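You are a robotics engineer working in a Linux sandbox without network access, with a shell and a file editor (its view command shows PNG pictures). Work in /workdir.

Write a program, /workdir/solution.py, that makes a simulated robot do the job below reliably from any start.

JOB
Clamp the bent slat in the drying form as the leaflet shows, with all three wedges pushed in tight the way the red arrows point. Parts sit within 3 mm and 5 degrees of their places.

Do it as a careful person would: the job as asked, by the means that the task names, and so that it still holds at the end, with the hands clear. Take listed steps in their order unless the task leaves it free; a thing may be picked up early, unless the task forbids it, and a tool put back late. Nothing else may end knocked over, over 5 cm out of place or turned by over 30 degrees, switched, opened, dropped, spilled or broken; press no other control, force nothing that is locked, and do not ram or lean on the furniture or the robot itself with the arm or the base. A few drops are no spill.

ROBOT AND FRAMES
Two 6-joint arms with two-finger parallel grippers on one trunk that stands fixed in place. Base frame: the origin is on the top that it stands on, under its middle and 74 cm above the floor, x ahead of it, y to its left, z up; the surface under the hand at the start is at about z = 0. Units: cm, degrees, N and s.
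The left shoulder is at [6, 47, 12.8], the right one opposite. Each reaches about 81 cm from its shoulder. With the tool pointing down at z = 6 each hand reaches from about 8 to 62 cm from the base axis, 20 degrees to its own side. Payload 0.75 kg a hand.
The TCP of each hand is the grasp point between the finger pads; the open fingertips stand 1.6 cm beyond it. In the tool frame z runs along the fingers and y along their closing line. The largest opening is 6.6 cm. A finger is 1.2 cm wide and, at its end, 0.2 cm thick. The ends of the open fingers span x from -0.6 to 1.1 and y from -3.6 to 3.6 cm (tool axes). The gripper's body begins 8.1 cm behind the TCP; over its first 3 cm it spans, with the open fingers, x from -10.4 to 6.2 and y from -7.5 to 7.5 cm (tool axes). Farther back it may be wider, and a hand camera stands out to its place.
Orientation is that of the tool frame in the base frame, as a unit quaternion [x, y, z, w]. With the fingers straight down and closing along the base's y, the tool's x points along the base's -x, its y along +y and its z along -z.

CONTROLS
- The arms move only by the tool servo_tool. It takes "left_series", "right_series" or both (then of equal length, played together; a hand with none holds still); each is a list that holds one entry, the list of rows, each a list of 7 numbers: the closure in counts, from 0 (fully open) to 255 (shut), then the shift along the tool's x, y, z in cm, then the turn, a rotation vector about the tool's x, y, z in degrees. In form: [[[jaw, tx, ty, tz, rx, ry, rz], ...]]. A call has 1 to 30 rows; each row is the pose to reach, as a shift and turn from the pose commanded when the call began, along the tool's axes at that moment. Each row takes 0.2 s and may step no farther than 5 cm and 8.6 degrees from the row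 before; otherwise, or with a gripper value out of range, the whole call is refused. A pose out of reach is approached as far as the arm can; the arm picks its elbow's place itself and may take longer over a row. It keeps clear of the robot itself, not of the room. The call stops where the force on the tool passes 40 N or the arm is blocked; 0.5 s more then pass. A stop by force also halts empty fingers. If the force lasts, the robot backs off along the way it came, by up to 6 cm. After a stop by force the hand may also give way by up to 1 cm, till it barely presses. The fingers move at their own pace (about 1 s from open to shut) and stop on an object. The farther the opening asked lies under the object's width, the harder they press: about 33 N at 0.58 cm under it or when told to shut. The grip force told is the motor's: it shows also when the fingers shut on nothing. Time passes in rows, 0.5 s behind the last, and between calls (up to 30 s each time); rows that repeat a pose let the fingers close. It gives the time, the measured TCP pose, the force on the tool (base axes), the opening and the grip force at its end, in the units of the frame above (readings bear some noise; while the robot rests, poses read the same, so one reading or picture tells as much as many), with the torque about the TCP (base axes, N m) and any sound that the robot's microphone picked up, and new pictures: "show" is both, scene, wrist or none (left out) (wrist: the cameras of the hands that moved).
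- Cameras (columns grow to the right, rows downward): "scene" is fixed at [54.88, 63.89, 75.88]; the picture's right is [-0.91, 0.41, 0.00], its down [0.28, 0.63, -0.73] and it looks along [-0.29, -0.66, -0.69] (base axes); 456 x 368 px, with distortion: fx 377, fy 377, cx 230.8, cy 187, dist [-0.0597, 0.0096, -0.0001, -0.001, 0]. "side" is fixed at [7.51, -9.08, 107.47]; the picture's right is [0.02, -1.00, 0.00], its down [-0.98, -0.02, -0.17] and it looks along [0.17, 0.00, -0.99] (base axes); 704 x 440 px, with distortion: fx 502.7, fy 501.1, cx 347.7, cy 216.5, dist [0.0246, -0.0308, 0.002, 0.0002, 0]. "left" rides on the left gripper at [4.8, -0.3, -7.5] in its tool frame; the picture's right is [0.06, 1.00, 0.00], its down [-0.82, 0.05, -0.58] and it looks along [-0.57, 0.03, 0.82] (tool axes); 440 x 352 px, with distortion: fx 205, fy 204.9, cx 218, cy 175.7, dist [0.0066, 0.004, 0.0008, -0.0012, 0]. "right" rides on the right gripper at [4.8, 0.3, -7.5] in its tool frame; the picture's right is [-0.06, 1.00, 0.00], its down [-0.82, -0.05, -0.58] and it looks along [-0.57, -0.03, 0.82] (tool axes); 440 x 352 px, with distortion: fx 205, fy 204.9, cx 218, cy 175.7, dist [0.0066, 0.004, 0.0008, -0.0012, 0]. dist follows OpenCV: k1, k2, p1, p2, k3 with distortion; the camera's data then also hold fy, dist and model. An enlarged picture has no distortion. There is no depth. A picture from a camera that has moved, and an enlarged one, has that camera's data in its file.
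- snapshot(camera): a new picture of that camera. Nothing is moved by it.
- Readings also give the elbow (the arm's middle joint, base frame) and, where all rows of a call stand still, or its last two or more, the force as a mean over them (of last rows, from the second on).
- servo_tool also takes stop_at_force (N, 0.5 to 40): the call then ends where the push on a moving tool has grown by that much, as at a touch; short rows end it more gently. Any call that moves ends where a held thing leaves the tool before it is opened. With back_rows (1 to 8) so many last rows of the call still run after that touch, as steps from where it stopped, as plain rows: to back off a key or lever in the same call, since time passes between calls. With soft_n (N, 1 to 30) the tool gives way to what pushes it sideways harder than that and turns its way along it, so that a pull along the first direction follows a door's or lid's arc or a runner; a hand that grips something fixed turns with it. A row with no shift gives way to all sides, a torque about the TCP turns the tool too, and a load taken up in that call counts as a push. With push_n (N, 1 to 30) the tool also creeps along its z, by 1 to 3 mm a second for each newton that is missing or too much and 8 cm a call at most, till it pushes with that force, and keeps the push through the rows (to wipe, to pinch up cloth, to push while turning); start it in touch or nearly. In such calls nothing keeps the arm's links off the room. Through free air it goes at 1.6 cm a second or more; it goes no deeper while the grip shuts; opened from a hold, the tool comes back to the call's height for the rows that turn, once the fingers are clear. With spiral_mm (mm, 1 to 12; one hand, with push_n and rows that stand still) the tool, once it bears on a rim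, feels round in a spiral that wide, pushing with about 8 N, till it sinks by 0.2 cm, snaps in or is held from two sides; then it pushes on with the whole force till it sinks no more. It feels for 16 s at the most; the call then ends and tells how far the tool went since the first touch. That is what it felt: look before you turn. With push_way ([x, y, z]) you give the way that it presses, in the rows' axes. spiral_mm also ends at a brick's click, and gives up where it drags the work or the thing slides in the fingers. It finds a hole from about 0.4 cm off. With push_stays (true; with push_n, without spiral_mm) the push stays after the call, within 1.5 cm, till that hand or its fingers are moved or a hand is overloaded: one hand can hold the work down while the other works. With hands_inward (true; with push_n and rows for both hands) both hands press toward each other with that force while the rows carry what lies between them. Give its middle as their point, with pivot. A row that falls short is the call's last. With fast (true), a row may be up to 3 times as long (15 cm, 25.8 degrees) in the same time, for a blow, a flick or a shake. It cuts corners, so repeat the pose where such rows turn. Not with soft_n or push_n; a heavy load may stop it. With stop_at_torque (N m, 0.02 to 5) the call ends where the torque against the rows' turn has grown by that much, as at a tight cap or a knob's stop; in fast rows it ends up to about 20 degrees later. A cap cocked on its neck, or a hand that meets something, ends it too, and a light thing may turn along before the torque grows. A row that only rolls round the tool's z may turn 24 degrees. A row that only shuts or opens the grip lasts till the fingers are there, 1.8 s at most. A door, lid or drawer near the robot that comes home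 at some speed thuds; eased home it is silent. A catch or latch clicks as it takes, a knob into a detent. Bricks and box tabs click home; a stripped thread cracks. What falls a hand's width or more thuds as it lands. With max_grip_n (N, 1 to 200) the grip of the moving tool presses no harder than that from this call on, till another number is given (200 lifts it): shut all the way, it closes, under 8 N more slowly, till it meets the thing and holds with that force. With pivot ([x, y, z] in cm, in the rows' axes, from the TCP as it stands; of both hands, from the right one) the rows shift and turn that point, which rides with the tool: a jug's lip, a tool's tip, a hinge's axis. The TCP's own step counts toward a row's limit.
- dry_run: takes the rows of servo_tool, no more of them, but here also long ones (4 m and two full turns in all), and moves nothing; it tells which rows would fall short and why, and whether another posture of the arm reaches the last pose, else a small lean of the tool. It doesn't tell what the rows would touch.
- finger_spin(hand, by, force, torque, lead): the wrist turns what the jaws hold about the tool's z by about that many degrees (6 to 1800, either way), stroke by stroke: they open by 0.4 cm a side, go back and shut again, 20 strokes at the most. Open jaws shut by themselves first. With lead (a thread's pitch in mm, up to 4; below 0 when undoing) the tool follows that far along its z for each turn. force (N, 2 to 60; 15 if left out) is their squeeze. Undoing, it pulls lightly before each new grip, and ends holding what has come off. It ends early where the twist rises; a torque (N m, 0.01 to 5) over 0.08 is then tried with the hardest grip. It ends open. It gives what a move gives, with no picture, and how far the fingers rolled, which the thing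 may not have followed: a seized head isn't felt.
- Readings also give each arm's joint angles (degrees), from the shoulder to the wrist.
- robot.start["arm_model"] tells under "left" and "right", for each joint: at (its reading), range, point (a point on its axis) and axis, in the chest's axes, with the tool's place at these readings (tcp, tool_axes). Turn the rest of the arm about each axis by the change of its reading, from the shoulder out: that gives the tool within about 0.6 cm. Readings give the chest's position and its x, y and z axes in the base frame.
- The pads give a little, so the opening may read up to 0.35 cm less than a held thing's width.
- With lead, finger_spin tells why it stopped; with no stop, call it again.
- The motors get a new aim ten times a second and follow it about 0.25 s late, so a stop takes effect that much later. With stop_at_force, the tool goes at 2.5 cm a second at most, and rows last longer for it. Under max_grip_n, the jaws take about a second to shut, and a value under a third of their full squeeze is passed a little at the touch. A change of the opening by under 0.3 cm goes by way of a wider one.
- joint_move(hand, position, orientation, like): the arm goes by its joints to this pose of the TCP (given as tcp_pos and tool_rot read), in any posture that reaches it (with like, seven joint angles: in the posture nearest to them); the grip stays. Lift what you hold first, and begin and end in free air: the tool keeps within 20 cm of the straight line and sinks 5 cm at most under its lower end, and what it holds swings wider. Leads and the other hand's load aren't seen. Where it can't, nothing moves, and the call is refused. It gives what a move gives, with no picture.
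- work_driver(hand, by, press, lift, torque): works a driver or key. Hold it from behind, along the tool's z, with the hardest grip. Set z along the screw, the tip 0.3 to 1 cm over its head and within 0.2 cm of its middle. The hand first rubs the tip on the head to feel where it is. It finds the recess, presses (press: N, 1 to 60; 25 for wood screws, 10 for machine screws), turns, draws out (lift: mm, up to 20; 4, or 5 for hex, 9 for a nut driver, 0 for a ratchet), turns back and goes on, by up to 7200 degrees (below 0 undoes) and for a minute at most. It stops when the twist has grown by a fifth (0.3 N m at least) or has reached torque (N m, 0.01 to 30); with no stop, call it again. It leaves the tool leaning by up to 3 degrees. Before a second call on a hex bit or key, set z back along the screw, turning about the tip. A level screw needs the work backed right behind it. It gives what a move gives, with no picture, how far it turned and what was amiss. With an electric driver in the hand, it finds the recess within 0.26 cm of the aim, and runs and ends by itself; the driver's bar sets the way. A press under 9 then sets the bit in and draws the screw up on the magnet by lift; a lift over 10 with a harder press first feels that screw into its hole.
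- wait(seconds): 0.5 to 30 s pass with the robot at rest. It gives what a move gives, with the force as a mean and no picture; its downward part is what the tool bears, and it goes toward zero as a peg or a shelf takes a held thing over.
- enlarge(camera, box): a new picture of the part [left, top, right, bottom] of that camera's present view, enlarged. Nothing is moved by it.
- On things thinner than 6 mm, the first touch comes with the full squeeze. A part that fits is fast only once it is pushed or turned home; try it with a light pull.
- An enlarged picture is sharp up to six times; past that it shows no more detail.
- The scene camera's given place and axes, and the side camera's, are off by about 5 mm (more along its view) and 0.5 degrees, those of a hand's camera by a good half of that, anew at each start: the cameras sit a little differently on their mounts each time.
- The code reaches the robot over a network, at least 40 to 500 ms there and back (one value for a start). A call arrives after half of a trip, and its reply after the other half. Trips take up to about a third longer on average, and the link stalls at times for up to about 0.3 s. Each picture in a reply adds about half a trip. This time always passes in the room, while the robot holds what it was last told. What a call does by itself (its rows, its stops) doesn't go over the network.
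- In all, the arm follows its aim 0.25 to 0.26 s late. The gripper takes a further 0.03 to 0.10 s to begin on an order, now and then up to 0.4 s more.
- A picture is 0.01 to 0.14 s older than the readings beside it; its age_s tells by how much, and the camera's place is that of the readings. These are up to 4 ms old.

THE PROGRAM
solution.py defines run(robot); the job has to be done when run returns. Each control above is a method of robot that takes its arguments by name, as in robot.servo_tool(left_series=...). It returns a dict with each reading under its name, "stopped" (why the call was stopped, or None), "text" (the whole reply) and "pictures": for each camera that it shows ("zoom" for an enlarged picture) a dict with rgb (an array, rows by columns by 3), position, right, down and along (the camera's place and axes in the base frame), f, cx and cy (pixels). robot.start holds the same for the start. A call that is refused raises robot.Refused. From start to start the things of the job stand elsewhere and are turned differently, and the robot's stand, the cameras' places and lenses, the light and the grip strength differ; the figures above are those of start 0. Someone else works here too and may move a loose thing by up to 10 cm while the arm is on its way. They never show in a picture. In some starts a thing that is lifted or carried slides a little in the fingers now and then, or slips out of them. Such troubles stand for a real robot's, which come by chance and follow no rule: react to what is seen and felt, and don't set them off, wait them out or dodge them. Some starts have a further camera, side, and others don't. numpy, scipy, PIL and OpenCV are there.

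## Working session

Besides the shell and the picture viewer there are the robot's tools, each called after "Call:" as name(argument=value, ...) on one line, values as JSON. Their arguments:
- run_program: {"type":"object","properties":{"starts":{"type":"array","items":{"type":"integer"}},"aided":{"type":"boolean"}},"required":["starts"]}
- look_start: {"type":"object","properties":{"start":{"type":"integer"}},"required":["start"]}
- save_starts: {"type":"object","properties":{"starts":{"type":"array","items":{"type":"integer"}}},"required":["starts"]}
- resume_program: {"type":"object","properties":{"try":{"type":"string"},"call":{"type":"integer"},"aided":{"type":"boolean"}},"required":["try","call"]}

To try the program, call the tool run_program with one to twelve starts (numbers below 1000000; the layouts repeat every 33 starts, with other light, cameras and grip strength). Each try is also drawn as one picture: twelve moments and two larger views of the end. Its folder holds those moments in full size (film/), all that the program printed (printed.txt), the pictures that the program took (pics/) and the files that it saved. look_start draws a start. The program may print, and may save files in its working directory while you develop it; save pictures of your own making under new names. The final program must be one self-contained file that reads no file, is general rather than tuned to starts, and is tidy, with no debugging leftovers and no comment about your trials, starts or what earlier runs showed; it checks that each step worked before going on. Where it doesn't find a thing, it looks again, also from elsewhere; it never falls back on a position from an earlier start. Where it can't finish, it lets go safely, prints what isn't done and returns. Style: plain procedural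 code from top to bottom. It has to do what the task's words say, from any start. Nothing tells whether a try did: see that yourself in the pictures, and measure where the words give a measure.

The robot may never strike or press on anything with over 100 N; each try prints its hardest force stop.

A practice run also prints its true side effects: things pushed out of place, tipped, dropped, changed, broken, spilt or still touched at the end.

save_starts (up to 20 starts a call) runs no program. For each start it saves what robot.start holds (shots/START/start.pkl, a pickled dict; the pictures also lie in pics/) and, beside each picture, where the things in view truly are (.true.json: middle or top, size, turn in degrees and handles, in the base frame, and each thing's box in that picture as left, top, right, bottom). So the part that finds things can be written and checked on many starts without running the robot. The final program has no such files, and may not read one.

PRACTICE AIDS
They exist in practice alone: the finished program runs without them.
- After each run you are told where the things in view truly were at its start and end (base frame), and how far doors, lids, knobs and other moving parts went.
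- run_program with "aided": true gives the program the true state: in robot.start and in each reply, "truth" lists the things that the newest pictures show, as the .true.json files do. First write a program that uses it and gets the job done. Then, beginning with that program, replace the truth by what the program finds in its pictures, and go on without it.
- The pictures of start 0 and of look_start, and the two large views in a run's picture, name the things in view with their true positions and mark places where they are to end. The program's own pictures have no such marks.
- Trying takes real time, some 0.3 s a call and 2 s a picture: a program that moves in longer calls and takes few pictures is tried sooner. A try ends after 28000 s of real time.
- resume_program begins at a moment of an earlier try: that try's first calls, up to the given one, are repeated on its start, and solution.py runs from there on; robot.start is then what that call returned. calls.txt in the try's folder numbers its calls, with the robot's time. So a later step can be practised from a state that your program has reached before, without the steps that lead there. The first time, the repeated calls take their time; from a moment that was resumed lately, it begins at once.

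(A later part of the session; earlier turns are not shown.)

```bash
cd /workdir && cat src/10_geometry.py src/20_arm.py
```

```text
"""Clamps the bent slat in the drying form, in the leaflet's order: slat, curved block, three dogs, three wedges.

The hand cameras find the form, which also serves to calibrate both arms, and then the loose parts. Each part is
measured before it is gripped, again in the hand, and once more in its place. Poses are 4 x 4 matrices in the true
base frame; units are cm, degrees and N.
"""
import itertools

import cv2
import numpy as np
from numpy.linalg import inv, norm
from scipy.ndimage import gaussian_filter1d
from scipy.spatial.transform import Rotation


class Trouble(Exception):
    """A step can't be finished; the text says what is amiss."""


# ---------------------------------------------------------------- poses

def rot_x(angle):
    c, s = np.cos(np.radians(angle)), np.sin(np.radians(angle))
    return np.array([[1, 0, 0], [0, c, -s], [0, s, c]])


def rot_y(angle):
    c, s = np.cos(np.radians(angle)), np.sin(np.radians(angle))
    return np.array([[c, 0, s], [0, 1, 0], [-s, 0, c]])


def rot_z(angle):
    c, s = np.cos(np.radians(angle)), np.sin(np.radians(angle))
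    return np.array([[c, -s, 0], [s, c, 0], [0, 0, 1]])


def rot_vec(vector):
    return cv2.Rodrigues(np.radians(np.array(vector, float)))[0]


def pose(rotation=np.eye(3), position=(0, 0, 0)):
    matrix = np.eye(4)
    matrix[:3, :3], matrix[:3, 3] = rotation, position
    return matrix


def shift(*vector):
    return pose(position=np.ravel(vector))


def twist(six):
    return pose(rot_vec(six[3:6]), six[:3])


def untwist(matrix):
    return np.r_[matrix[:3, 3], Rotation.from_matrix(matrix[:3, :3]).as_rotvec(degrees=True)]


def apply(matrix, points):
    return np.asarray(points, float) @ matrix[:3, :3].T + matrix[:3, 3]


def unit(vectors):
    return vectors / (norm(vectors, axis=-1, keepdims=True) + 1e-12)


def bearing(vector):
    return np.degrees(np.arctan2(vector[1], vector[0]))


def wrap(angle):
    return (angle + 180) % 360 - 180


def pointing_down(yaw, tilt=0.0):
    """Tool axes with the camera looking towards yaw; a positive tilt makes it look more steeply down."""
    return rot_z(yaw) @ rot_y(180 + tilt)


# ---------------------------------------------------------------- shapes
# A solid is an upright prism: (outline counter-clockwise, bottom, top).
# A row of edges is: point, direction, and the normals of the two faces that meet there.
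# A row of skin is: point, normal, area.

BOARD_TOP = 2.75
ARC_CENTRE = 30.6
ARC_HALF_ANGLE = 27.05
SLAT_RADII, SLAT_HEIGHT = (30.0, 31.2), 5.2
BLOCK_RADII, BLOCK_HEIGHT = (31.2, 33.2), 3.0
STATIONS = (18.0, 0.0, -18.0)
HOLES = np.array([[-3.81, 11.41], [-5.66, 0.25], [-3.98, -10.93]])
DOG_RADIUS, DOG_LENGTH, PIN_LENGTH = 1.2, 7.6, 2.3
DOG_PROFILE = [(0, 0), (0.55, 0), (0.73, 0.3), (0.73, PIN_LENGTH), (DOG_RADIUS, PIN_LENGTH), (DOG_RADIUS, 7.1),
               (0.8, DOG_LENGTH), (0, DOG_LENGTH)]
WEDGE_OUTLINE, WEDGE_HEIGHT = np.array([[-3.2, -1.2], [3.2, -1.2], [3.2, -0.2], [-3.2, 1.2]]), 4.2
SHEET_HALF_WIDTH, SHEET_LENGTH, SHEET_LEAN, LEAFLET_DEPTH = 21.0, 29.7, 27.0, 19.3


def rectangle(x0, x1, y0, y1):
    return np.array([[x0, y0], [x1, y0], [x1, y1], [x0, y1]], float)


def circle(centre, radius, corners=12):
    angles = np.linspace(0, 2 * np.pi, corners, endpoint=False)
    return np.array(centre) + radius * np.c_[np.cos(angles), np.sin(angles)]


def arc(centre_x, radius, half_angle, pieces=18):
    angles = np.radians(np.linspace(-half_angle, half_angle, pieces + 1))
    return np.c_[centre_x - radius * np.cos(angles), -radius * np.sin(angles)]


def station_frame(angle, radius, height=0.0):
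    """A frame on the form's arc, with x along the red arrows and y away from the former."""
    return shift(ARC_CENTRE, 0, height) @ pose(rot_z(90 - angle)) @ shift(0, radius, 0)


def prism_edges(outline, bottom, top, spacing=0.5):
    """Edges of a prism; with no bottom, those of a mark drawn at the height top."""
    sides = np.roll(outline, -1, 0) - outline
    along = np.c_[unit(sides), np.zeros(len(sides))]
    out = along @ rot_z(90)
    rows = []
    for k, side in enumerate(sides):
        count = max(1, round(norm(side) / spacing))
        for point in outline[k] + np.outer((np.arange(count) + 0.5) / count, side):
            rows.append([*point, top, *along[k], 0, 0, 1, *(out[k] if bottom is not None else (0, 0, -1))])
            if bottom is not None:
                rows.append([*point, bottom, *along[k], 0, 0, -1, *out[k]])
        if bottom is not None and along[k] @ along[k - 1] < 0.9:
            for z in np.arange(bottom + spacing / 2, top, spacing):
                rows.append([*outline[k], z, 0, 0, 1, *out[k - 1], *out[k]])
    return np.array(rows)


def face_skin(corners, spacing):
    """Skin of a four-sided face whose corners run counter-clockwise as seen from outside."""
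    a, b, c, d = np.array(corners, float)
    wide, high = max(1, round(norm(b - a + c - d) / 2 / spacing)), max(1, round(norm(d - a) / spacing))
    area = np.cross(c - a, d - b) / 2
    return [[*((a + (b - a) * u) * (1 - v) + (d + (c - d) * u) * v), *unit(area), norm(area) / wide / high]
            for u in (np.arange(wide) + 0.5) / wide for v in (np.arange(high) + 0.5) / high]


def prism_shape(outline, height, spacing, edge_spacing):
    """A loose part that is a prism; its outline pairs off from both ends into four-sided pieces."""
    low = np.c_[outline, np.full(len(outline), -height / 2)]
    high = low * [1, 1, -1]
    skin = []
    for k in range(len(outline)):
        skin += face_skin([low[k - 1], low[k], high[k], high[k - 1]], spacing)
    for k in range(len(outline) // 2 - 1):
        skin += face_skin(high[[k, k + 1, -k - 2, -k - 1]], spacing)
        skin += face_skin(low[[-k - 1, -k - 2, k + 1, k]], spacing)
    return {"solids": [(outline, -height / 2, height / 2)], "skin": np.array(skin),
            "edges": prism_edges(outline, -height / 2, height / 2, edge_spacing)}


def band_shape(radii, height):
    """The slat or the block; its origin lies in the middle of the wood, with x towards the arc's centre."""
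    middle = np.mean(radii)
    outline = np.r_[arc(middle, radii[1], ARC_HALF_ANGLE), arc(middle, radii[0], ARC_HALF_ANGLE)[::-1]]
    return prism_shape(outline, height, 1.3, 0.5)


def dog_shape():
    """The dog, with its origin in its middle and z towards its head."""
    profile = np.array([[r, 0, z - DOG_LENGTH / 2] for r, z in DOG_PROFILE])
    normals = unit(np.diff(profile, axis=0)) @ rot_y(-90)
    edges, skin = [], []
    for k, (a, b) in enumerate(zip(profile, profile[1:])):
        for angle in range(0, 360, 15):
            here, before, after = rot_z(angle), rot_z(angle - 7.5), rot_z(angle + 7.5)
            if k:
                edges.append(np.r_[here @ a, here[:, 1], here @ normals[k - 1], here @ normals[k]])
            for part in np.arange(0.15, abs(b[2] - a[2]), 0.3) / norm(b - a):
                edges.append(np.r_[here @ (a + (b - a) * part), here @ unit(b - a),
                                   before @ normals[k], after @ normals[k]])
        for angle in range(0, 360, 36):
            here, after = rot_z(angle), rot_z(angle + 36)
            skin += face_skin([here @ a, after @ a, after @ b, here @ b], 0.9)
    shoulder = PIN_LENGTH - DOG_LENGTH / 2
    return {"edges": np.array(edges), "skin": np.array(skin),
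            "solids": [(circle((0, 0), DOG_RADIUS - 0.02), shoulder, DOG_LENGTH / 2 - 0.5),
                       (circle((0, 0), 0.78), shoulder, DOG_LENGTH / 2),
                       (circle((0, 0), 0.7, 8), 0.2 - DOG_LENGTH / 2, shoulder)]}


def form_shape():
    """The form, with its origin on the table under the board's middle and x from the holes to the former."""
    solids = [(rectangle(-8.98, 8.98, -18, 18), 0, BOARD_TOP),
              (np.r_[arc(ARC_CENTRE - 0.03, 30.0, 26.98), [[8.23, -13.61], [8.23, 13.61]]], BOARD_TOP, 6.0)]
    for side in (1, -1):
        stop = np.c_[rectangle(*sorted((0, side * 1.5)), 28.65, 33.2), np.zeros(4)]
        solids.append((apply(station_frame(side * 27.58, 0), stop)[:, :2], BOARD_TOP, 4.8))
    marks = [circle(hole, 0.805) for hole in HOLES]
    marks += [circle(screw, 0.41, 6) for screw in itertools.product((7.57, -7.57), (16.615, -16.615))]
    arrow = [[-4.79, 0.2], [-4.79, -0.2], [-3.21, -0.2], [-3.21, -0.69], [-2.02, 0], [-3.21, 0.69], [-3.21, 0.2]]
    marks += [apply(station_frame(angle, 36.66), np.c_[arrow, np.zeros(7)])[:, :2] for angle in STATIONS]
    edges = [prism_edges(*solid, 0.6) for solid in solids] + [prism_edges(mark, None, BOARD_TOP) for mark in marks]
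    return {"solids": solids, "edges": np.vstack(edges)}


def leaflet_shape():
    """The leaflet's easel, with its origin in the middle of the front foot, x to the back, y up and z along it."""
    up = rot_z(-SHEET_LEAN)[:, 1]
    facing = rot_z(-SHEET_LEAN) @ [-1, 0, 0]
    skin = []
    for inset, weight in ((0.45, 1), (-0.45, -1)):
        spots = [(inset, z) for z in np.linspace(-19, 19, 14)]
        spots += [(rise, side * (SHEET_HALF_WIDTH - inset)) for rise in range(2, 24, 3) for side in (1, -1)]
        skin += [[*(up * rise + [0, 0, z]), *facing, weight] for rise, z in spots]
    outline = np.array([[0, 0], [LEAFLET_DEPTH, 0], up[:2] * SHEET_LENGTH])
    return {"solids": [(outline, -SHEET_HALF_WIDTH, SHEET_HALF_WIDTH)], "skin": np.array(skin)}


SHAPES = {
    "form": form_shape(),
    "leaflet": leaflet_shape(),
    "slat": band_shape(SLAT_RADII, SLAT_HEIGHT),
    "block": band_shape(BLOCK_RADII, BLOCK_HEIGHT),
    "dog": dog_shape(),
    "wedge": prism_shape(WEDGE_OUTLINE, WEDGE_HEIGHT, 0.9, 0.3),
    "stand": prism_shape(rectangle(-8.5, 8.5, -1.8, 1.8), 2.6, 1.3, 0.5),
}


def cross_2d(a, b):
    return a[..., 0] * b[..., 1] - a[..., 1] * b[..., 0]


def first_hit(thing, origin, rays):
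    """How far along each ray, in lengths of that ray, the thing is met."""
    local = inv(thing["pose"])
    origin, rays = apply(local, origin), rays @ local[:3, :3].T + 1e-9
    nearest = np.full(len(rays), np.inf)
    for outline, bottom, top in SHAPES[thing["kind"]]["solids"]:
        sides, corners = np.roll(outline, -1, 0) - outline, outline - origin[:2]
        across = cross_2d(rays[:, None], sides) + 1e-12
        far, along = cross_2d(corners, sides) / across, cross_2d(corners, rays[:, None]) / across
        crossing, z = (along >= 0) & (along < 1), origin[2] + far * rays[:, 2:]
        nearest = np.minimum(nearest, np.where(crossing & (far > 0) & (z > bottom) & (z < top), far, np.inf).min(1))
        for level in (bottom, top):
            reach = (level - origin[2]) / rays[:, 2]
            inside = (crossing & (far > reach[:, None])).sum(1) % 2 == 1
            nearest = np.where(inside & (reach > 0), np.minimum(nearest, reach), nearest)
    return nearest


def distance_to(thing, points, within=7.0):
    """Signed distance of points from a thing, told up to about the distance within."""
    points = apply(inv(thing["pose"]), points)
    nearest = np.full(len(points), within)
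    for outline, bottom, top in SHAPES[thing["kind"]]["solids"]:
        near = ((points > np.r_[outline.min(0), bottom] - within) & (points < np.r_[outline.max(0), top] + within)).all(1)
        if near.any():
            sides, offsets = np.roll(outline, -1, 0) - outline, points[near, None, :2] - outline
            along = np.clip((offsets * sides).sum(2) / (sides * sides).sum(1), 0, 1)
            flat = norm(offsets - along[..., None] * sides, axis=2).min(1)
            spans = (offsets[..., 1] >= 0) != (offsets[..., 1] >= sides[:, 1])
            inside = (spans & (cross_2d(sides, offsets) * sides[:, 1] > 0)).sum(1) % 2 == 1
            flat, high = np.where(inside, -flat, flat), np.maximum(bottom - points[near, 2], points[near, 2] - top)
            gap = np.hypot(np.maximum(flat, 0), np.maximum(high, 0)) + np.minimum(np.maximum(flat, high), 0)
            nearest[near] = np.minimum(nearest[near], gap)
    return nearest


# ---------------------------------------------------------------- the arms and their calibration
# Joints: heading, shoulder, elbow, forearm roll, wrist pitch, tool spin.
# The calibration holds the form's x, y, z and yaw, then for each arm six joint offsets and its camera's mount error.

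SHOULDER = {"left": np.array([6, 47, 12.8]), "right": np.array([6, -47, 12.8])}
UPPER_ARM, FOREARM, HAND_LENGTH, ELBOW_BEND = 30.6, 30.0, 20.0, 11.25
JOINT_LOW, JOINT_HIGH = np.array([-150, -98, 31, -110, 18, -166]), np.array([150, 67, 168, 110, 121, 166])
HALF_PLAY = np.array([0.11, 0.5, 0.33, 0.1, 0.15, 0.15])
OFFSETS = {"left": slice(4, 10), "right": slice(16, 22)}
MOUNT = {"left": slice(10, 16), "right": slice(22, 28)}
CALIBRATION_SPREAD = np.array([20, 20, 0.15, 30] + 2 * [1.0, 0.5, 0.5, 2.5, 2.5, 2.5, 0.2, 0.2, 0.4, 0.25, 0.25, 0.25])
OTHER = {"left": "right", "right": "left"}
FULL_OPENING = 6.6
FINGERTIP = np.array([0.37, 0, 1.53])
CAMERA = np.array([4.8, 0, -7.5])

WORLD = {}


def elbow_of(hand, joints):
    return SHOULDER[hand] + rot_z(joints[0]) @ rot_y(joints[1] + ELBOW_BEND)[:, 2] * UPPER_ARM


def forward(hand, joints):
    forearm = rot_z(joints[0]) @ rot_y(joints[1] + joints[2])
    axes = forearm @ rot_z(joints[3]) @ rot_y(joints[4]) @ rot_z(joints[5])
    return pose(axes, elbow_of(hand, joints) + forearm[:, 2] * FOREARM + axes[:, 2] * HAND_LENGTH)


def inverse(hand, tool):
    """Joint angles for a tool pose; out of reach, the elbow comes out straight."""
    wrist = tool[:3, 3] - HAND_LENGTH * tool[:3, 2] - SHOULDER[hand]
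    out, far = np.hypot(*wrist[:2]), norm(wrist)
    upper = np.arctan2(out, wrist[2]) - np.arccos(min(1, (UPPER_ARM ** 2 + far ** 2 - FOREARM ** 2) / (2 * UPPER_ARM * far)))
    fore = np.degrees(np.arctan2(out - UPPER_ARM * np.sin(upper), wrist[2] - UPPER_ARM * np.cos(upper)))
    upper, heading = np.degrees(upper) - ELBOW_BEND, bearing(wrist)
    rest = (rot_z(heading) @ rot_y(fore)).T @ tool[:3, :3]
    return np.array([heading, upper, fore - upper, bearing(rest[:, 2]), np.degrees(np.arccos(np.clip(rest[2, 2], -1, 1))),
                     bearing([-rest[2, 0], rest[2, 1]])])


def joint_margin(hand, tool):
    """Degrees left to the nearest joint limit; below zero where the pose is out of reach."""
    joints = inverse(hand, tool) - WORLD["calibration"][OFFSETS[hand]]
    return min((joints - JOINT_LOW).min(), (JOINT_HIGH - joints).min())


def correction(hand, joints, calibration):
    """Turns a pose as read at these joint angles into the true one."""
    return forward(hand, joints + calibration[OFFSETS[hand]]) @ inv(forward(hand, joints))


def read_pose(hand, reply):
    return pose(Rotation.from_quat(reply[hand + "_tool_rot"]).as_matrix(), reply[hand + "_tcp_pos"])


def tool_pose(hand):
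    read = read_pose(hand, WORLD["reply"])
    return correction(hand, inverse(hand, read), WORLD["calibration"]) @ read


def opening(hand):
    return WORLD["reply"][hand + "_grip_width"]


def form_pose(calibration=None):
    calibration = WORLD["calibration"] if calibration is None else calibration
    return pose(rot_z(calibration[3]), calibration[:3])


def obstacles(skip=()):
    """The form and all things known, but for those held or named."""
    skip = [*skip, *WORLD["held"].values()]
    things = [{"kind": "form", "pose": form_pose()}] if WORLD["form_found"] else []
    return things + [thing for thing in WORLD["things"] if not any(thing is other for other in skip)]


# ---------------------------------------------------------------- clearance

def finger_section(z, width):
    """Least and greatest x, then inner and outer y, of a finger at a height z of the tool frame."""
    back = min(FINGERTIP[2] - z, 5.0)
    return -0.12 - 0.5 * back, 0.86 + 0.3 * back, width / 2 + 0.07 * back, width / 2 + 0.15 + 0.47 * back


def finger_points(width):
    points = []
    for z in (FINGERTIP[2], 1.0, 0.4, -0.3, -1.2, -2.3, -3.5, -5.2):
        x0, x1, inner, outer = finger_section(z, width)
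        points += [[x, side * y, z] for x in np.linspace(x0, x1, 3 if z > 0 else 4)
                   for y in (inner, outer) for side in (1, -1)]
    return np.array(points)


BODY_BALLS = np.array(
    [[x, y, z, 1.2] for x in (-2.4, -0.5, 1.4) for y in np.linspace(-6.5, 6.5, 8) for z in (-8.3, -10.3)]
    + [[x, y, z, 1.3] for x, z in ((-9.3, -9.3), (-7, -10.5), (-7.5, -12.5), (-5, -11.5)) for y in (-1.3, 1.3)]
    + [[5, 0, -8.3, 1.4], [3.5, 0, -8.6, 1.0]] + [[0, 0, z, 4.0] for z in (-14, -17, -20)])


def arm_balls(hand, tool, width):
    """The fingers, hand and forearm as rows of centre and radius."""
    elbow, wrist = elbow_of(hand, inverse(hand, tool)), apply(tool, [0, 0, -HAND_LENGTH])
    fingers = apply(tool, finger_points(width))
    return np.r_[np.c_[fingers, np.zeros(len(fingers))], np.c_[apply(tool, BODY_BALLS[:, :3]), BODY_BALLS[:, 3]],
                 np.c_[np.linspace(elbow, wrist, 6)[:-1], np.full(5, 4.0)]]


def room_distance(points):
    """Distance from the table, the wall behind the leaflet, the arms' feet and the trunk."""
    gaps = [points[:, 2], WORLD["wall"] - points[:, 0]]
    posts = [(0, 0, 5.8, 9.0), (-2, 0, 4.5, 80.0)]
    posts += [(6, y, radius, top) for y in (47, -47) for radius, top in ((10.3, 2.0), (6.8, 16.0))]
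    for x, y, radius, top in posts:
        gaps.append(np.maximum(np.hypot(points[:, 0] - x, points[:, 1] - y) - radius, points[:, 2] - top))
    return np.min(gaps, axis=0)


def balls_clearance(balls, things):
    gaps = np.min([room_distance(balls[:, :3])] + [distance_to(thing, balls[:, :3]) for thing in things], axis=0)
    return (gaps - balls[:, 3]).min()


def arms_apart(hand, tool, other_tool):
    """Gap between the two arms, with each hand taken as a few large balls."""
    spots = np.array([[0, 0, -2, 4], [0, 4, -7, 4.5], [0, -4, -7, 4.5], [-7, 0, -11, 4.5], [2, 0, -9, 4.5], [0, 0, -15, 4.5]])
    both = []
    for side, placed in ((hand, tool), (OTHER[hand], other_tool)):
        forearm = np.linspace(elbow_of(side, inverse(side, placed)), apply(placed, [0, 0, -HAND_LENGTH]), 6)
        both.append(np.r_[np.c_[apply(placed, spots[:, :3]), spots[:, 3]], np.c_[forearm, np.full(6, 4.5)]])
    return (norm(both[0][:, None, :3] - both[1][:, :3], axis=2) - both[0][:, 3:] - both[1][:, 3]).min()


def clearance(hand, tool, width):
    """Least gap around the arm, and what it holds, at a pose on its way."""
    balls = arm_balls(hand, tool, width)
    held = WORLD["held"].get(hand)
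    if held:
        points = apply(tool @ held["in_hand"], SHAPES[held["kind"]]["edges"][::3, :3])
        balls = np.r_[balls, np.c_[points, np.zeros(len(points))]]
    return min(balls_clearance(balls, obstacles()), arms_apart(hand, tool, tool_pose(OTHER[hand])))


# ---------------------------------------------------------------- motion

def limited_rows(start, goals):
    """Goals with poses put in between wherever one row would step too far."""
    rows = []
    for goal in goals:
        step = untwist(inv(start) @ goal)
        count = int(max(norm(step[:3]) / 4.8, norm(step[3:]) / 8.2)) + 1
        rows += [start @ twist(step * (k + 1) / count) for k in range(count)]
        start = goal
    return rows


def send(hand, goals, **options):
    """Plays commanded poses and keeps track of where the command stands afterwards."""
    arm = WORLD["arms"][hand]
    goals, jaw = limited_rows(arm["command"], goals), int(round(255 * (1 - arm["jaw"] / FULL_OPENING)))
    while goals:
        rows = [untwist(inv(arm["command"]) @ goal) for goal in goals[:30]]
        count = next((k for k, row in enumerate(rows) if norm(row[3:]) > 160), len(rows))
        series = [[[jaw, *map(float, row)] for row in rows[:count]]]
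        reply = WORLD["reply"] = WORLD["robot"].servo_tool(**{hand + "_series": series}, **options)
        read, played, goals = read_pose(hand, reply), [arm["command"]] + goals[:count], goals[count:]
        arm["command"] = played[-1].copy()
        if reply["stopped"]:
            arm["command"] = min(played, key=lambda goal: norm(untwist(inv(goal) @ read) * [1, 1, 1, 0.3, 0.3, 0.3])).copy()
            goals = []
        if reply["stopped"] or "push_n" in options:
            arm["command"][:3, 3] = forward(hand, inverse(hand, read) + arm["bias"])[:3, 3]
        miss = untwist(inv(arm["command"]) @ read)
        if norm(miss[:3]) > 4 or norm(miss[3:]) > 6:
            arm["command"] = forward(hand, inverse(hand, read) + arm["bias"])
    return reply


def drive(hand, path, **options):
    """Moves through true poses, leading each joint by the play that friction gives it."""
    arm = WORLD["arms"][hand]
    start = joints = inverse(hand, read_pose(hand, WORLD["reply"]))
    lead = np.clip((inverse(hand, arm["command"]) - joints - arm["bias"]) / HALF_PLAY, -1, 1)
    goals = []
    for tool in path:
        wanted = inverse(hand, tool) - WORLD["calibration"][OFFSETS[hand]]
        lead, joints = np.clip(lead + (wanted - joints) / 0.12, -1, 1), wanted
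        goals.append(forward(hand, joints + arm["bias"] + lead * HALF_PLAY))
    reply = send(hand, goals, **options)
    if not reply["stopped"] and not options:
        reached = inverse(hand, read_pose(hand, reply))
        lag = inverse(hand, arm["command"]) - reached
        moved = (abs(lead) == 1) & (abs(reached - start) > 0.15) & (abs(joints - start) < 12)
        bias = np.where(moved, lag - lead * HALF_PLAY, np.clip(arm["bias"], lag - HALF_PLAY, lag + HALF_PLAY))
        arm["bias"] = np.clip(bias, -2.5, 2.5)
    return reply


def eased(length):
    """Shares of a way for each row, slow at both ends; length is the number of rows at full speed."""
    count = int(1.4 * length) + 2
    t = np.arange(1, count + 1) / count
    return t * t * (3 - 2 * t)


def straight(start, goal, step):
    way = untwist(inv(start) @ goal)
    return [start @ twist(way * share) for share in eased(max(norm(way[:3]) / step, norm(way[3:]) / 6))]


def move(hand, goal, step=2.0, **options):
    return drive(hand, straight(tool_pose(hand), goal, step), **options)


def settle(hand, goal, tolerance=0.1, point=FINGERTIP, tries=6):
    """Corrects in free air till a point of the tool is within tolerance sideways; gives the miss that is left."""
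    for attempt in range(tries + 1):
        miss = apply(goal, point) - apply(tool_pose(hand), point)
        size = norm(miss * [1, 1, 0.5])
        if size < tolerance or attempt == tries:
            return size
        drive(hand, [goal])


def set_jaw(hand, width):
    arm = WORLD["arms"][hand]
    arm["jaw"] = float(np.clip(width, 0, FULL_OPENING))
    return send(hand, [arm["command"]] * 3)


def way_state(hand, tool):
    """Wrist centre, yaw (unwound as the tool's spin joint has it) and tilt: the terms in which ways are laid."""
    level = tool[:3, :3] @ pointing_down(0).T
    yaw = bearing([level[0, 0] + level[1, 1], level[1, 0] - level[0, 1]])
    joints = inverse(hand, tool)
    yaw = joints[0] - joints[5] + wrap(yaw - joints[0] + joints[5])
    tilt = Rotation.from_matrix(pointing_down(yaw).T @ tool[:3, :3]).as_rotvec(degrees=True)
    return np.r_[apply(tool, [0, 0, -HAND_LENGTH]), yaw, tilt[:2]]


def way_pose(state):
    axes = pointing_down(state[3]) @ rot_vec([*state[4:], 0])
    return pose(axes, state[:3] + HAND_LENGTH * axes[:, 2])


def raised(hand, state, height):
    """The state with its wrist at least that high, drawn in towards the shoulder where the reach asks for it."""
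    wrist = np.r_[state[:2], max(state[2], height)] - SHOULDER[hand]
    wrist[:2] *= min(1, np.sqrt(max(59.0 ** 2 - wrist[2] ** 2, 1)) / norm(wrist[:2]))
    return np.r_[wrist + SHOULDER[hand], state[3:]]


def way_through(states):
    states = np.array(states)
    steps = np.diff(states, axis=0)
    lengths = np.maximum((norm(steps[:, :3], axis=1) + 0.35 * norm(steps[:, 4:], axis=1)) / 4.2, norm(steps[:, 3:], axis=1) / 7.5)
    marks = np.r_[0, np.cumsum(lengths + 1e-6)]
    return [way_pose(np.array([np.interp(share * marks[-1], marks, column) for column in states.T]))
            for share in eased(marks[-1])]


def plan_way(hand, goal):
    """The lowest simple way to the goal that keeps clear of everything, or else the clearest."""
    start = tool_pose(hand)
    width = max(opening(hand), WORLD["arms"][hand]["jaw"])
    wanted = min(2.0, clearance(hand, start, width) - 0.2, clearance(hand, goal, width) - 0.2)
    slack = min(0, joint_margin(hand, start), joint_margin(hand, goal)) - 2
    first, last = way_state(hand, start), way_state(hand, goal)
    best = (-np.inf, None)
    for height, radius in itertools.product((0, 31, 34, 37, 41, 46, 52), (None, 36)):
        states = [first, raised(hand, first, height), raised(hand, last, height), last]
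        if radius:
            middle = (states[1] + states[2]) / 2
            middle[:2] = SHOULDER[hand][:2] + radius * unit(middle[:2] - SHOULDER[hand][:2])
            states[2:2] = [np.r_[middle[:3], states[1][3:]], np.r_[middle[:3], states[2][3:]]]
        way, gap = way_through(states), np.inf
        for k, tool in enumerate(way):
            near_end = min(norm(tool[:3, 3] - end[:3, 3]) for end in (start, goal))
            gap = min(gap, clearance(hand, tool, width) - min(2.0, wanted + 0.15 * near_end),
                      (joint_margin(hand, tool) - slack) / 3)
            if gap < best[0]:
                break
        if gap >= 0:
            return way
        best = max(best, (gap, way), key=lambda entry: entry[0])
    if best[0] < -2.0:
        raise Trouble(f"the {hand} arm finds no clear way")
    return best[1]


def travel(hand, goal):
    """Goes to a pose in free air; false where the arm didn't get there."""
    for _ in range(2):
        reply = drive(hand, plan_way(hand, goal))
        if reply["stopped"]:
            return False
        miss = untwist(inv(goal) @ tool_pose(hand))
        if norm(miss[:3]) < 1.8 and norm(miss[3:]) < 4:
            return True
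    return False


def park(hand):
    side = np.sign(SHOULDER[hand][1])
    travel(hand, pose(pointing_down(-20 * side), (30, 42 * side, 28)))
```

```bash
cd /workdir && cat src/30_views.py src/90_run.py dev/hook.py dev/t_survey.py dev/build.sh dev/m.py dev/mont.py
```

```text
# ---------------------------------------------------------------- pictures
# A view holds a picture's features (log brightness, red over green, green over blue) and where it was taken.

def project(view, points):
    """Pixels of points given in the camera's frame."""
    return points[..., :2] / np.maximum(points[..., 2:], 0.3) * view["focal"] + view["centre"]


def sample(image, pixels, border=cv2.BORDER_CONSTANT):
    grid = pixels.astype(np.float32).reshape(-1, pixels.shape[-2], 2)
    parts = [cv2.remap(image, grid[k:k + 30000], None, cv2.INTER_LINEAR, borderMode=border) for k in range(0, len(grid), 30000)]
    return np.concatenate(parts).reshape(pixels.shape[:-1] + image.shape[2:])


def camera_pose(view, calibration=None):
    calibration = WORLD["calibration"] if calibration is None else calibration
    return correction(view["hand"], view["joints"], calibration) @ view["camera"] @ twist(calibration[MOUNT[view["hand"]]])


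def tool_in_camera(view, calibration):
    return inv(view["camera"] @ twist(calibration[MOUNT[view["hand"]]])) @ view["tool"]


def finger_mask(view):
    """Where the hand's own fingers hide the scene."""
    mask = np.zeros(view["features"].shape[:2], np.uint8)
    half, seen_from = view["opening"] / 2, tool_in_camera(view, WORLD["calibration"])
    tip = [[x, half + y, FINGERTIP[2]] for x in (-0.12, 0.86) for y in (0, 0.15)]
    knee = [[-1.9, half + 0.45, -3.4], [-2.8, half + 2.3, -3.4], [1.9, half + 0.45, -3.4], [1.9, half + 2.3, -3.4]]
    root = [[x, half + y, z] for x, z in ((-2.8, -7.5), (2.3, -3.2), (2.3, -5.6)) for y in (0.45, 2.6)]
    for side, corners in itertools.product((1, -1), (tip + knee, knee + root)):
        pixels = project(view, apply(seen_from, np.array(corners) * [1, side, 1]))
        cv2.fillConvexPoly(mask, cv2.convexHull(np.int32(pixels)), 255)
    size = 2 * int(view["focal"][0] * 0.012 + 2) + 1
    return cv2.dilate(mask, np.ones((size, size), np.uint8))


def make_view(hand, picture, reply):
    rgb, focal = picture["rgb"], np.array([picture["f"], picture.get("fy", picture["f"])])
    matrix = np.array([[focal[0], 0, picture["cx"]], [0, focal[1], picture["cy"]], [0, 0, 1]])
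    maps = cv2.initUndistortRectifyMap(matrix, np.array(picture.get("dist", np.zeros(5)), float), None, matrix,
                                       rgb.shape[1::-1], cv2.CV_32FC1)
    rgb = cv2.remap(rgb.astype(np.float32), *maps, cv2.INTER_LINEAR, borderMode=cv2.BORDER_REPLICATE)
    log = np.log(cv2.GaussianBlur(rgb, (0, 0), 0.7) + 6)
    axes = Rotation.from_matrix(np.c_[picture["right"], picture["down"], picture["along"]]).as_matrix()
    view = {"hand": hand, "focal": focal, "centre": matrix[:2, 2], "camera": pose(axes, picture["position"]),
            "tool": read_pose(hand, reply), "joints": inverse(hand, read_pose(hand, reply)),
            "opening": reply[hand + "_grip_width"],
            "features": np.dstack([log.mean(2), log[..., 0] - log[..., 1], log[..., 1] - log[..., 2]])}
    view["mask"] = finger_mask(view)
    return view


def look(hand):
    return make_view(hand, WORLD["robot"].snapshot(camera=hand)["pictures"][hand], WORLD["reply"])


def look_closely(view, points):
    """An enlarged view around points of the base frame, or None where they are out of the picture."""
    size = np.array(view["mask"].shape[::-1])
    pixels = np.clip(project(view, apply(inv(camera_pose(view)), points)), 0, size - 1)
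    half = size / 2 * np.clip((np.ptp(pixels, axis=0) / size).max() * 1.5, 0.2, 1)
    if np.ptp(pixels, axis=0).min() < 2 or half[0] > 0.42 * size[0]:
        return None
    middle = np.clip((pixels.min(0) + pixels.max(0)) / 2, half, size - half)
    box = [int(value) for value in np.r_[middle - half, middle + half]]
    return make_view(view["hand"], WORLD["robot"].enlarge(camera=view["hand"], box=box)["pictures"]["zoom"], WORLD["reply"])


# ---------------------------------------------------------------- fitting a shape's edges

def visible_edges(view, placed, edges, kind, others):
    """Those edges of a shape at a pose in the camera's frame that the view should show."""
    eye = inv(placed)[:3, 3]
    towards = unit(eye - edges[:, :3])
    first, second = (towards * edges[:, 6:9]).sum(1), (towards * edges[:, 9:]).sum(1)
    sharp = (edges[:, 6:9] * edges[:, 9:]).sum(1) < 0.5
    edges = edges[np.where(sharp, np.maximum(first, second) > 0.1, first * second < 0)]
    points = apply(placed, edges[:, :3])
    pixels = project(view, points)
    keep = (points[:, 2] > 2) & ((pixels > 4) & (pixels < np.array(view["mask"].shape[::-1]) - 5)).all(1)
    if kind and keep.any():
        keep &= sample(view["mask"], pixels) == 0
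        scene = [{"kind": other["kind"], "pose": inv(camera_pose(view)) @ other["pose"]} for other in others]
        for thing in [{"kind": kind, "pose": placed}] + scene:
            keep &= first_hit(thing, np.zeros(3), points) > 1 - 0.3 / norm(points, axis=1)
    return edges[keep]


def match_edges(view, placed, edges, reach):
    """Seeks across each edge, up to reach pixels, for the nearest strong step in the picture."""
    points = apply(placed, edges[:, :3])
    pixels = project(view, points)
    along = unit(project(view, apply(placed, edges[:, :3] + 0.05 * edges[:, 3:6])) - pixels)
    across = along[:, ::-1] * [1, -1]
    offsets = np.arange(-reach - 2.5, reach + 2.6, 0.5)
    line = pixels[:, None] + across[:, None] * offsets[:, None]
    profile = sum(sample(view["features"], line + along[:, None] * k, cv2.BORDER_REPLICATE) for k in (-1.5, 0, 1.5)) / 3
    step = norm(gaussian_filter1d(profile, 1.6, axis=1, order=1) * [2, 4, 4], axis=2)[:, 4:-4]
    offsets = offsets[4:-4]
    peak = (step[:, 1:-1] >= step[:, :-2]) & (step[:, 1:-1] > step[:, 2:])
    merit = peak * np.minimum(step[:, 1:-1], 0.12) * np.exp(-(offsets[1:-1] / reach) ** 2)
    rows, best = np.arange(len(edges)), merit.argmax(1)
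    before, at, after = step[rows, best], step[rows, best + 1], step[rows, best + 2]
    found = offsets[best + 1] + 0.25 * np.clip((before - after) / np.minimum(before - 2 * at + after, -1e-9), -1, 1)
    return {"points": edges[:, :3], "across": across, "at": (pixels * across).sum(1) + found,
            "trust": np.clip(at * peak[rows, best] / 0.06, 0, 1),
            "noise": np.hypot(0.45, 0.035 * view["focal"][0] / points[:, 2])}


def fit_edges(views, kind, edges, place, prior, covariance, reach, others=(), guess=None):
    """Fits numbers to the edges in the views; place(numbers, view) is the shape's pose in that camera's frame.

    The search narrows from reach (cm). Gives the numbers, their covariance, the share of the visible edges that
    were found where the fit puts them, and the number of those.
    """
    numbers, information = np.array(prior if guess is None else guess, float), inv(covariance)
    for narrowing in (1, 0.7, 0.45, 0.3, 0.15, 0, 0):
        matches = []
        for view in views:
            placed = place(numbers, view)
            shown = visible_edges(view, placed, edges, kind, others)
            if len(shown):
                scale = view["focal"][0] / np.median(apply(placed, shown[:, :3])[:, 2])
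                pixels = 2.0 + scale * max(0.08, reach * narrowing)
                matches.append((view, match_edges(view, placed, shown, round(pixels)), pixels))
        if not matches:
            return np.array(prior, float), covariance, 0.0, 0

        def misses(trial):
            return np.concatenate([(project(view, apply(place(trial, view), match["points"])) * match["across"]).sum(1)
                                   - match["at"] for view, match, _ in matches])

        trust, noise = (np.concatenate([match[key] for _, match, _ in matches]) for key in ("trust", "noise"))
        soft = np.concatenate([np.full(len(match["at"]), 0.25 * pixels) for _, match, pixels in matches])
        miss = misses(numbers)
        slope = np.array([misses(numbers + nudge) - miss for nudge in 1e-3 * np.eye(len(numbers))]).T * 1e3
        change = np.zeros(len(numbers))
        for _ in range(6):
            weight = trust / (1 + ((miss + slope @ change) / soft) ** 2) / noise ** 2 / 4
            total = slope.T @ (slope * weight[:, None]) + information
            change = -np.linalg.solve(total, slope.T @ (weight * miss) + information @ (numbers - prior))
        numbers = numbers + change
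    good = (abs(miss + slope @ change) < 1.8 * noise) & (trust > 0.3)
    return numbers, inv(total), good.mean(), int(good.sum())


# ---------------------------------------------------------------- calibration on the fingers and the form

def recalibrate(view, kind, edges, place, slack, reach, others=(), guess=None):
    """Fits the calibration, and six numbers for what it doesn't explain in this one view."""
    count = len(WORLD["calibration"])
    covariance = np.diag(np.r_[np.zeros(count), slack] ** 2)
    covariance[:count, :count] = WORLD["covariance"]
    numbers, covariance, share, found = fit_edges(
        [view], kind, edges, lambda trial, _: twist(trial[count:]) @ place(trial[:count]),
        np.r_[WORLD["calibration"], np.zeros(6)], covariance, reach, others, None if guess is None else np.r_[guess, np.zeros(6)])
    return numbers[:count], covariance[:count, :count], share, found


def calibrate_on_fingers(view):
    """The fingertips show how the camera truly sits on its hand."""
    edges = []
    for side in (1, -1):
        near, far = (np.array([x, side * (view["opening"] / 2 - 0.01), 1.526]) for x in (0.86, -0.115))
        for start, way in ((near, far - near), (far, 3 * np.array([-0.357, side * 0.098, -1])),
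                           (near + [0, side * 0.15, 0], 2.5 * np.array([0.204, side * 0.425, -1]))):
            edges += [[*(start + way * share), *unit(way), 0, 0, -1, 0, 0, 1] for share in np.linspace(0.1, 0.9, 11)]
    numbers, covariance, share, _ = recalibrate(view, None, np.array(edges), lambda trial: tool_in_camera(view, trial),
                                                [0.05, 0.05, 0.06, 0.01, 0.01, 0.01], 0.5)
    if share > 0.7:
        WORLD["calibration"], WORLD["covariance"] = numbers, covariance
        view["mask"] = finger_mask(view)
    return share > 0.7


def form_guesses(view, around, spread, turn):
    """Poses of the form that put red specks at its arrows and dark ones at its holes, the likeliest first."""
    size = np.ones((int(view["focal"][0] / 10) | 1,) * 2, np.uint8)
    red = cv2.morphologyEx(view["features"][..., 1] - view["features"][..., 2], cv2.MORPH_TOPHAT, size) / 0.5
    dark = cv2.morphologyEx(view["features"][..., 0], cv2.MORPH_BLACKHAT, size) / 0.7
    red, dark = (cv2.GaussianBlur(cv2.dilate(np.minimum(speck, 1) * (view["mask"] == 0), np.ones((5, 5))), (0, 0), 2)
                 for speck in (red, dark))
    arrows = [apply(station_frame(angle, 36.66, BOARD_TOP), [-3.1, 0, 0]) for angle in STATIONS]
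    marks = np.r_[arrows, np.c_[HOLES, np.full(3, BOARD_TOP)]]
    steps = np.arange(-spread, spread + 0.1, 0.4)
    shifts = np.array([[x, y, 0] for x in steps for y in steps]) + around[:3]
    rated, to_camera = [], inv(camera_pose(view))
    for yaw in around[3] + np.arange(-turn, turn + 0.1, 2.0):
        pixels = project(view, apply(to_camera, shifts[:, None] + marks @ rot_z(yaw).T))
        merit = sample(red, pixels[:, :3]).sum(1) + 0.6 * sample(dark, pixels[:, 3:]).sum(1)
        rated += [(merit[k], np.r_[shifts[k], yaw]) for k in np.argsort(-merit)[:40]]
    guesses = []
    for _, guess in sorted(rated, key=lambda entry: -entry[0]):
        if len(guesses) < 4 and all(norm((guess - other) * [1, 1, 1, 0.2]) > 2 for other in guesses):
            guesses.append(guess)
    return guesses


def calibrate_on_form(view, search=False):
    """Lets the form in a view improve the calibration; tells whether it was recognised."""
    guesses = [None]
    if search:
        around, spread, turn = (WORLD["calibration"][:4], 6, 10) if WORLD["form_found"] else ([30, -5, 0, 0], 24, 50)
        guesses = [np.r_[guess, WORLD["calibration"][4:]] for guess in form_guesses(view, np.array(around), spread, turn)]
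    others = WORLD["things"]
    fits = [recalibrate(view, "form", SHAPES["form"]["edges"], lambda trial: inv(camera_pose(view, trial)) @ form_pose(trial),
                        [0.04, 0.04, 0.04, 0.1, 0.1, 0.1], 1.5 if search else 0.35, others, guess) for guess in guesses]
    numbers, covariance, share, found = max(fits, key=lambda fit: fit[2] * fit[3] ** 0.5)
    recognised = share > 0.66 and found > (110 if search else 40)
    if recognised:
        WORLD.update(calibration=numbers, covariance=covariance, form_found=True)
    return recognised


def look_from(hand, tool):
    """A view from a pose, or None where the arm can't go there."""
    if joint_margin(hand, tool) < 0 or clearance(hand, tool, FULL_OPENING) < 2:
        return None
    travel(hand, tool)
    return look(hand)


def calibrate(hand):
    """Finds the form with this hand's camera and looks at it from several sides; gives the views."""
    side = np.sign(SHOULDER[hand][1])
    views, fingers_seen, good = [], False, 0
    for x, y in ((24, 10), (18, 12), (30, 16), (24, 2), (14, 18)):
        view = look_from(hand, pose(pointing_down(0), (x, side * y - 4, 28)))
        if view:
            views.append(view)
            fingers_seen = fingers_seen or calibrate_on_fingers(view)
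            if calibrate_on_form(view, search=True):
                break
    else:
        raise Trouble(f"the {hand} camera doesn't find the form")
    for x, y, z, yaw, tilt in ((-5, 6, 20, 75, 0), (-6, 3, 17, -35, 0), (-12, 8, 18, 20, -15), (-6, 14, 23, 90, -20),
                               (-7, 10, 22, 0, -5), (-8, 13, 19, 45, -25)):
        view = good < 3 and look_from(hand, form_pose() @ pose(pointing_down(-side * yaw, tilt), (x, side * y, z)))
        if view:
            views.append(view)
            fingers_seen = fingers_seen or calibrate_on_fingers(view)
            good += calibrate_on_form(view) or calibrate_on_form(view, search=True)
    if good < 2:
        raise Trouble(f"the {hand} arm can't be calibrated on the form")
    return views


# ---------------------------------------------------------------- the job

def begin(robot):
    WORLD.clear()
    WORLD.update(robot=robot, reply=robot.start, things=[], held={}, form_found=False, wall=np.inf,
                 calibration=np.r_[30.0, -5.0, np.zeros(26)], covariance=np.diag(CALIBRATION_SPREAD ** 2),
                 arms={hand: {"command": read_pose(hand, robot.start), "bias": np.zeros(6), "jaw": FULL_OPENING}
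                       for hand in SHOULDER})


# ======== development hooks
import pickle, sys, time, traceback, functools
np.set_printoptions(precision=2, suppress=True, linewidth=200)
OUT = open('out.txt', 'w')
def say(*a): print('%6.1f' % WORLD.get('reply', {}).get('time_s', 0), *a, file=OUT, flush=True)
def slim(v):
    v = {k: x for k, x in v.items() if k in ('hand','focal','centre','camera','tool','joints','opening','mask','features','rgb','id')}
    return v
def dump(name, **kw):
    W = {k: v for k, v in WORLD.items() if k not in ('robot', 'reply', 'views')}
    W['reply'] = {k: v for k, v in WORLD['reply'].items() if k != 'pictures'}
    pickle.dump(dict(W=W, **kw), open(name + '.pkl', 'wb'))
VIEWS = []
TRUTH = {}
_make_view = make_view
def make_view(hand, picture, reply):
    v = _make_view(hand, picture, reply); v['id'] = len(VIEWS)
    VIEWS.append((hand, picture, {k: x for k, x in reply.items() if k != 'pictures'}))
    return v
_recal = recalibrate
def recalibrate(view, kind, *a, **k):
    r = _recal(view, kind, *a, **k); say('   recal', view['hand'], 'view', view['id'], kind, 'share %.2f n %d' % r[2:], r[0][:4], r[0][OFFSETS[view['hand']]]); return r
_send = send
def send(hand, goals, **o):
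    r = _send(hand, goals, **o)
    if r['stopped'] or o: say('   send', hand, o, tool_pose(hand)[:3, 3], 'F', r[hand + '_contact_force'], (r['stopped'] or '')[:110])
    return r
_travel = travel
def travel(hand, goal):
    t = time.process_time(); r = _travel(hand, goal); say('  travel', hand, goal[:3, 3], r, 'miss', tool_pose(hand)[:3, 3] - goal[:3, 3], 'cpu %.1f' % (time.process_time() - t)); return r
_settle = settle
def settle(hand, goal, *a, **k):
    t = WORLD['reply']['time_s']; m0 = tool_pose(hand)[:3, 3] - goal[:3, 3]; r = _settle(hand, goal, *a, **k)
    say('  settle', hand, goal[:3, 3], m0, '->', tool_pose(hand)[:3, 3] - goal[:3, 3], '%.2f in %.1f s' % (r, WORLD['reply']['time_s'] - t)); return r
def guarded(robot, fn):
    try: fn(robot)
    except Exception: traceback.print_exc(file=OUT); print(traceback.format_exc()[-600:])
    finally:
        dump('end', views=VIEWS, truth=robot.start.get('truth')); OUT.flush()
SURVEY = {"right": [(16, -20, 29, 70, 15), (18, -24, 29, 130, 5), (22, -36, 30, 30, 20), (22, -52, 30, -20, 10), (38, -46, 30, 0, 0), (40, -32, 30, 0, 0), (38, -17, 29, 10, 0)],
          "left": [(36, 12, 29, -20, 0), (38, 30, 30, 0, 0), (22, 36, 30, -10, 10), (20, 18, 29, -50, 15)]}
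def job(robot):
    begin(robot)
    park('left')
    for hand in ('right', 'left'):
        calibrate(hand)
        for x, y, z, yaw, tilt in SURVEY[hand]:
            v = look_from(hand, pose(pointing_down(yaw, tilt), (x, y, z)))
            if v: calibrate_on_form(v)
            else: say('cannot', x, y)
        if hand == 'right':
            F = form_pose()
            for hx, hy in HOLES[1:]:
                P = F @ pose(pointing_down(60, -10), (hx, hy, 16)); travel(hand, P)
                for dz in (-3, -4.5, -6):
                    Q = shift(0, 0, dz) @ P; move(hand, Q); settle(hand, Q)
                move(hand, P)
        park(hand)
    say(WORLD['calibration']); say(np.sqrt(np.diag(WORLD['covariance'])))
def run(robot): guarded(robot, job)
#!/bin/bash
cd /workdir; cat src/*.py > solution.py
if [ -n "$1" ]; then cat dev/hook.py dev/$1 >> solution.py; fi
cat src/*.py > dev/sol.py; python3 -m py_compile solution.py
import sys, cv2, numpy as np
sys.path.insert(0,'/workdir/dev')
from mont import mont
# usage: m.py out cols scale files...
out,cols,sc=sys.argv[1],int(sys.argv[2]),float(sys.argv[3])
ims=[]
for f in sys.argv[4:]:
    im=cv2.imread(f); im=cv2.resize(im,None,fx=sc,fy=sc,interpolation=cv2.INTER_AREA if sc<1 else cv2.INTER_CUBIC)
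    cv2.putText(im,f.split('/')[-1][:-4],(3,14),0,0.5,(0,255,255),1); ims.append(im)
cv2.imwrite(out,mont(ims,cols))
import pickle, numpy as np, cv2, sys
def mont(ims, cols, w=None):
    h=max(i.shape[0] for i in ims); W=max(i.shape[1] for i in ims)
    rows=(len(ims)+cols-1)//cols
    M=np.zeros((rows*h,cols*W,3),np.uint8)
    for k,i in enumerate(ims):
        M[(k//cols)*h:(k//cols)*h+i.shape[0],(k%cols)*W:(k%cols)*W+i.shape[1]]=i
    return M
if __name__=='__main__':
  for g in range(4):
    ims=[]
    for s in range(g*5,g*5+5):
        d=pickle.load(open(f'shots/{s}/start.pkl','rb'))
        im=d['pictures']['side']['rgb'][...,::-1].copy()
        cv2.putText(im,str(s),(5,25),0,0.8,(0,255,255),2)
        ims.append(im)
    cv2.imwrite(f'v/side{g}.png',mont(ims,2))
  for g in range(2):
    ims=[]
    for s in range(g*10,g*10+10):
        d=pickle.load(open(f'shots/{s}/start.pkl','rb'))
        im=d['pictures']['scene']['rgb'][...,::-1].copy()
        cv2.putText(im,str(s),(5,25),0,0.8,(0,255,255),2)
        ims.append(im)
    cv2.imwrite(f'v/scene{g}.png',mont(ims,4))
```

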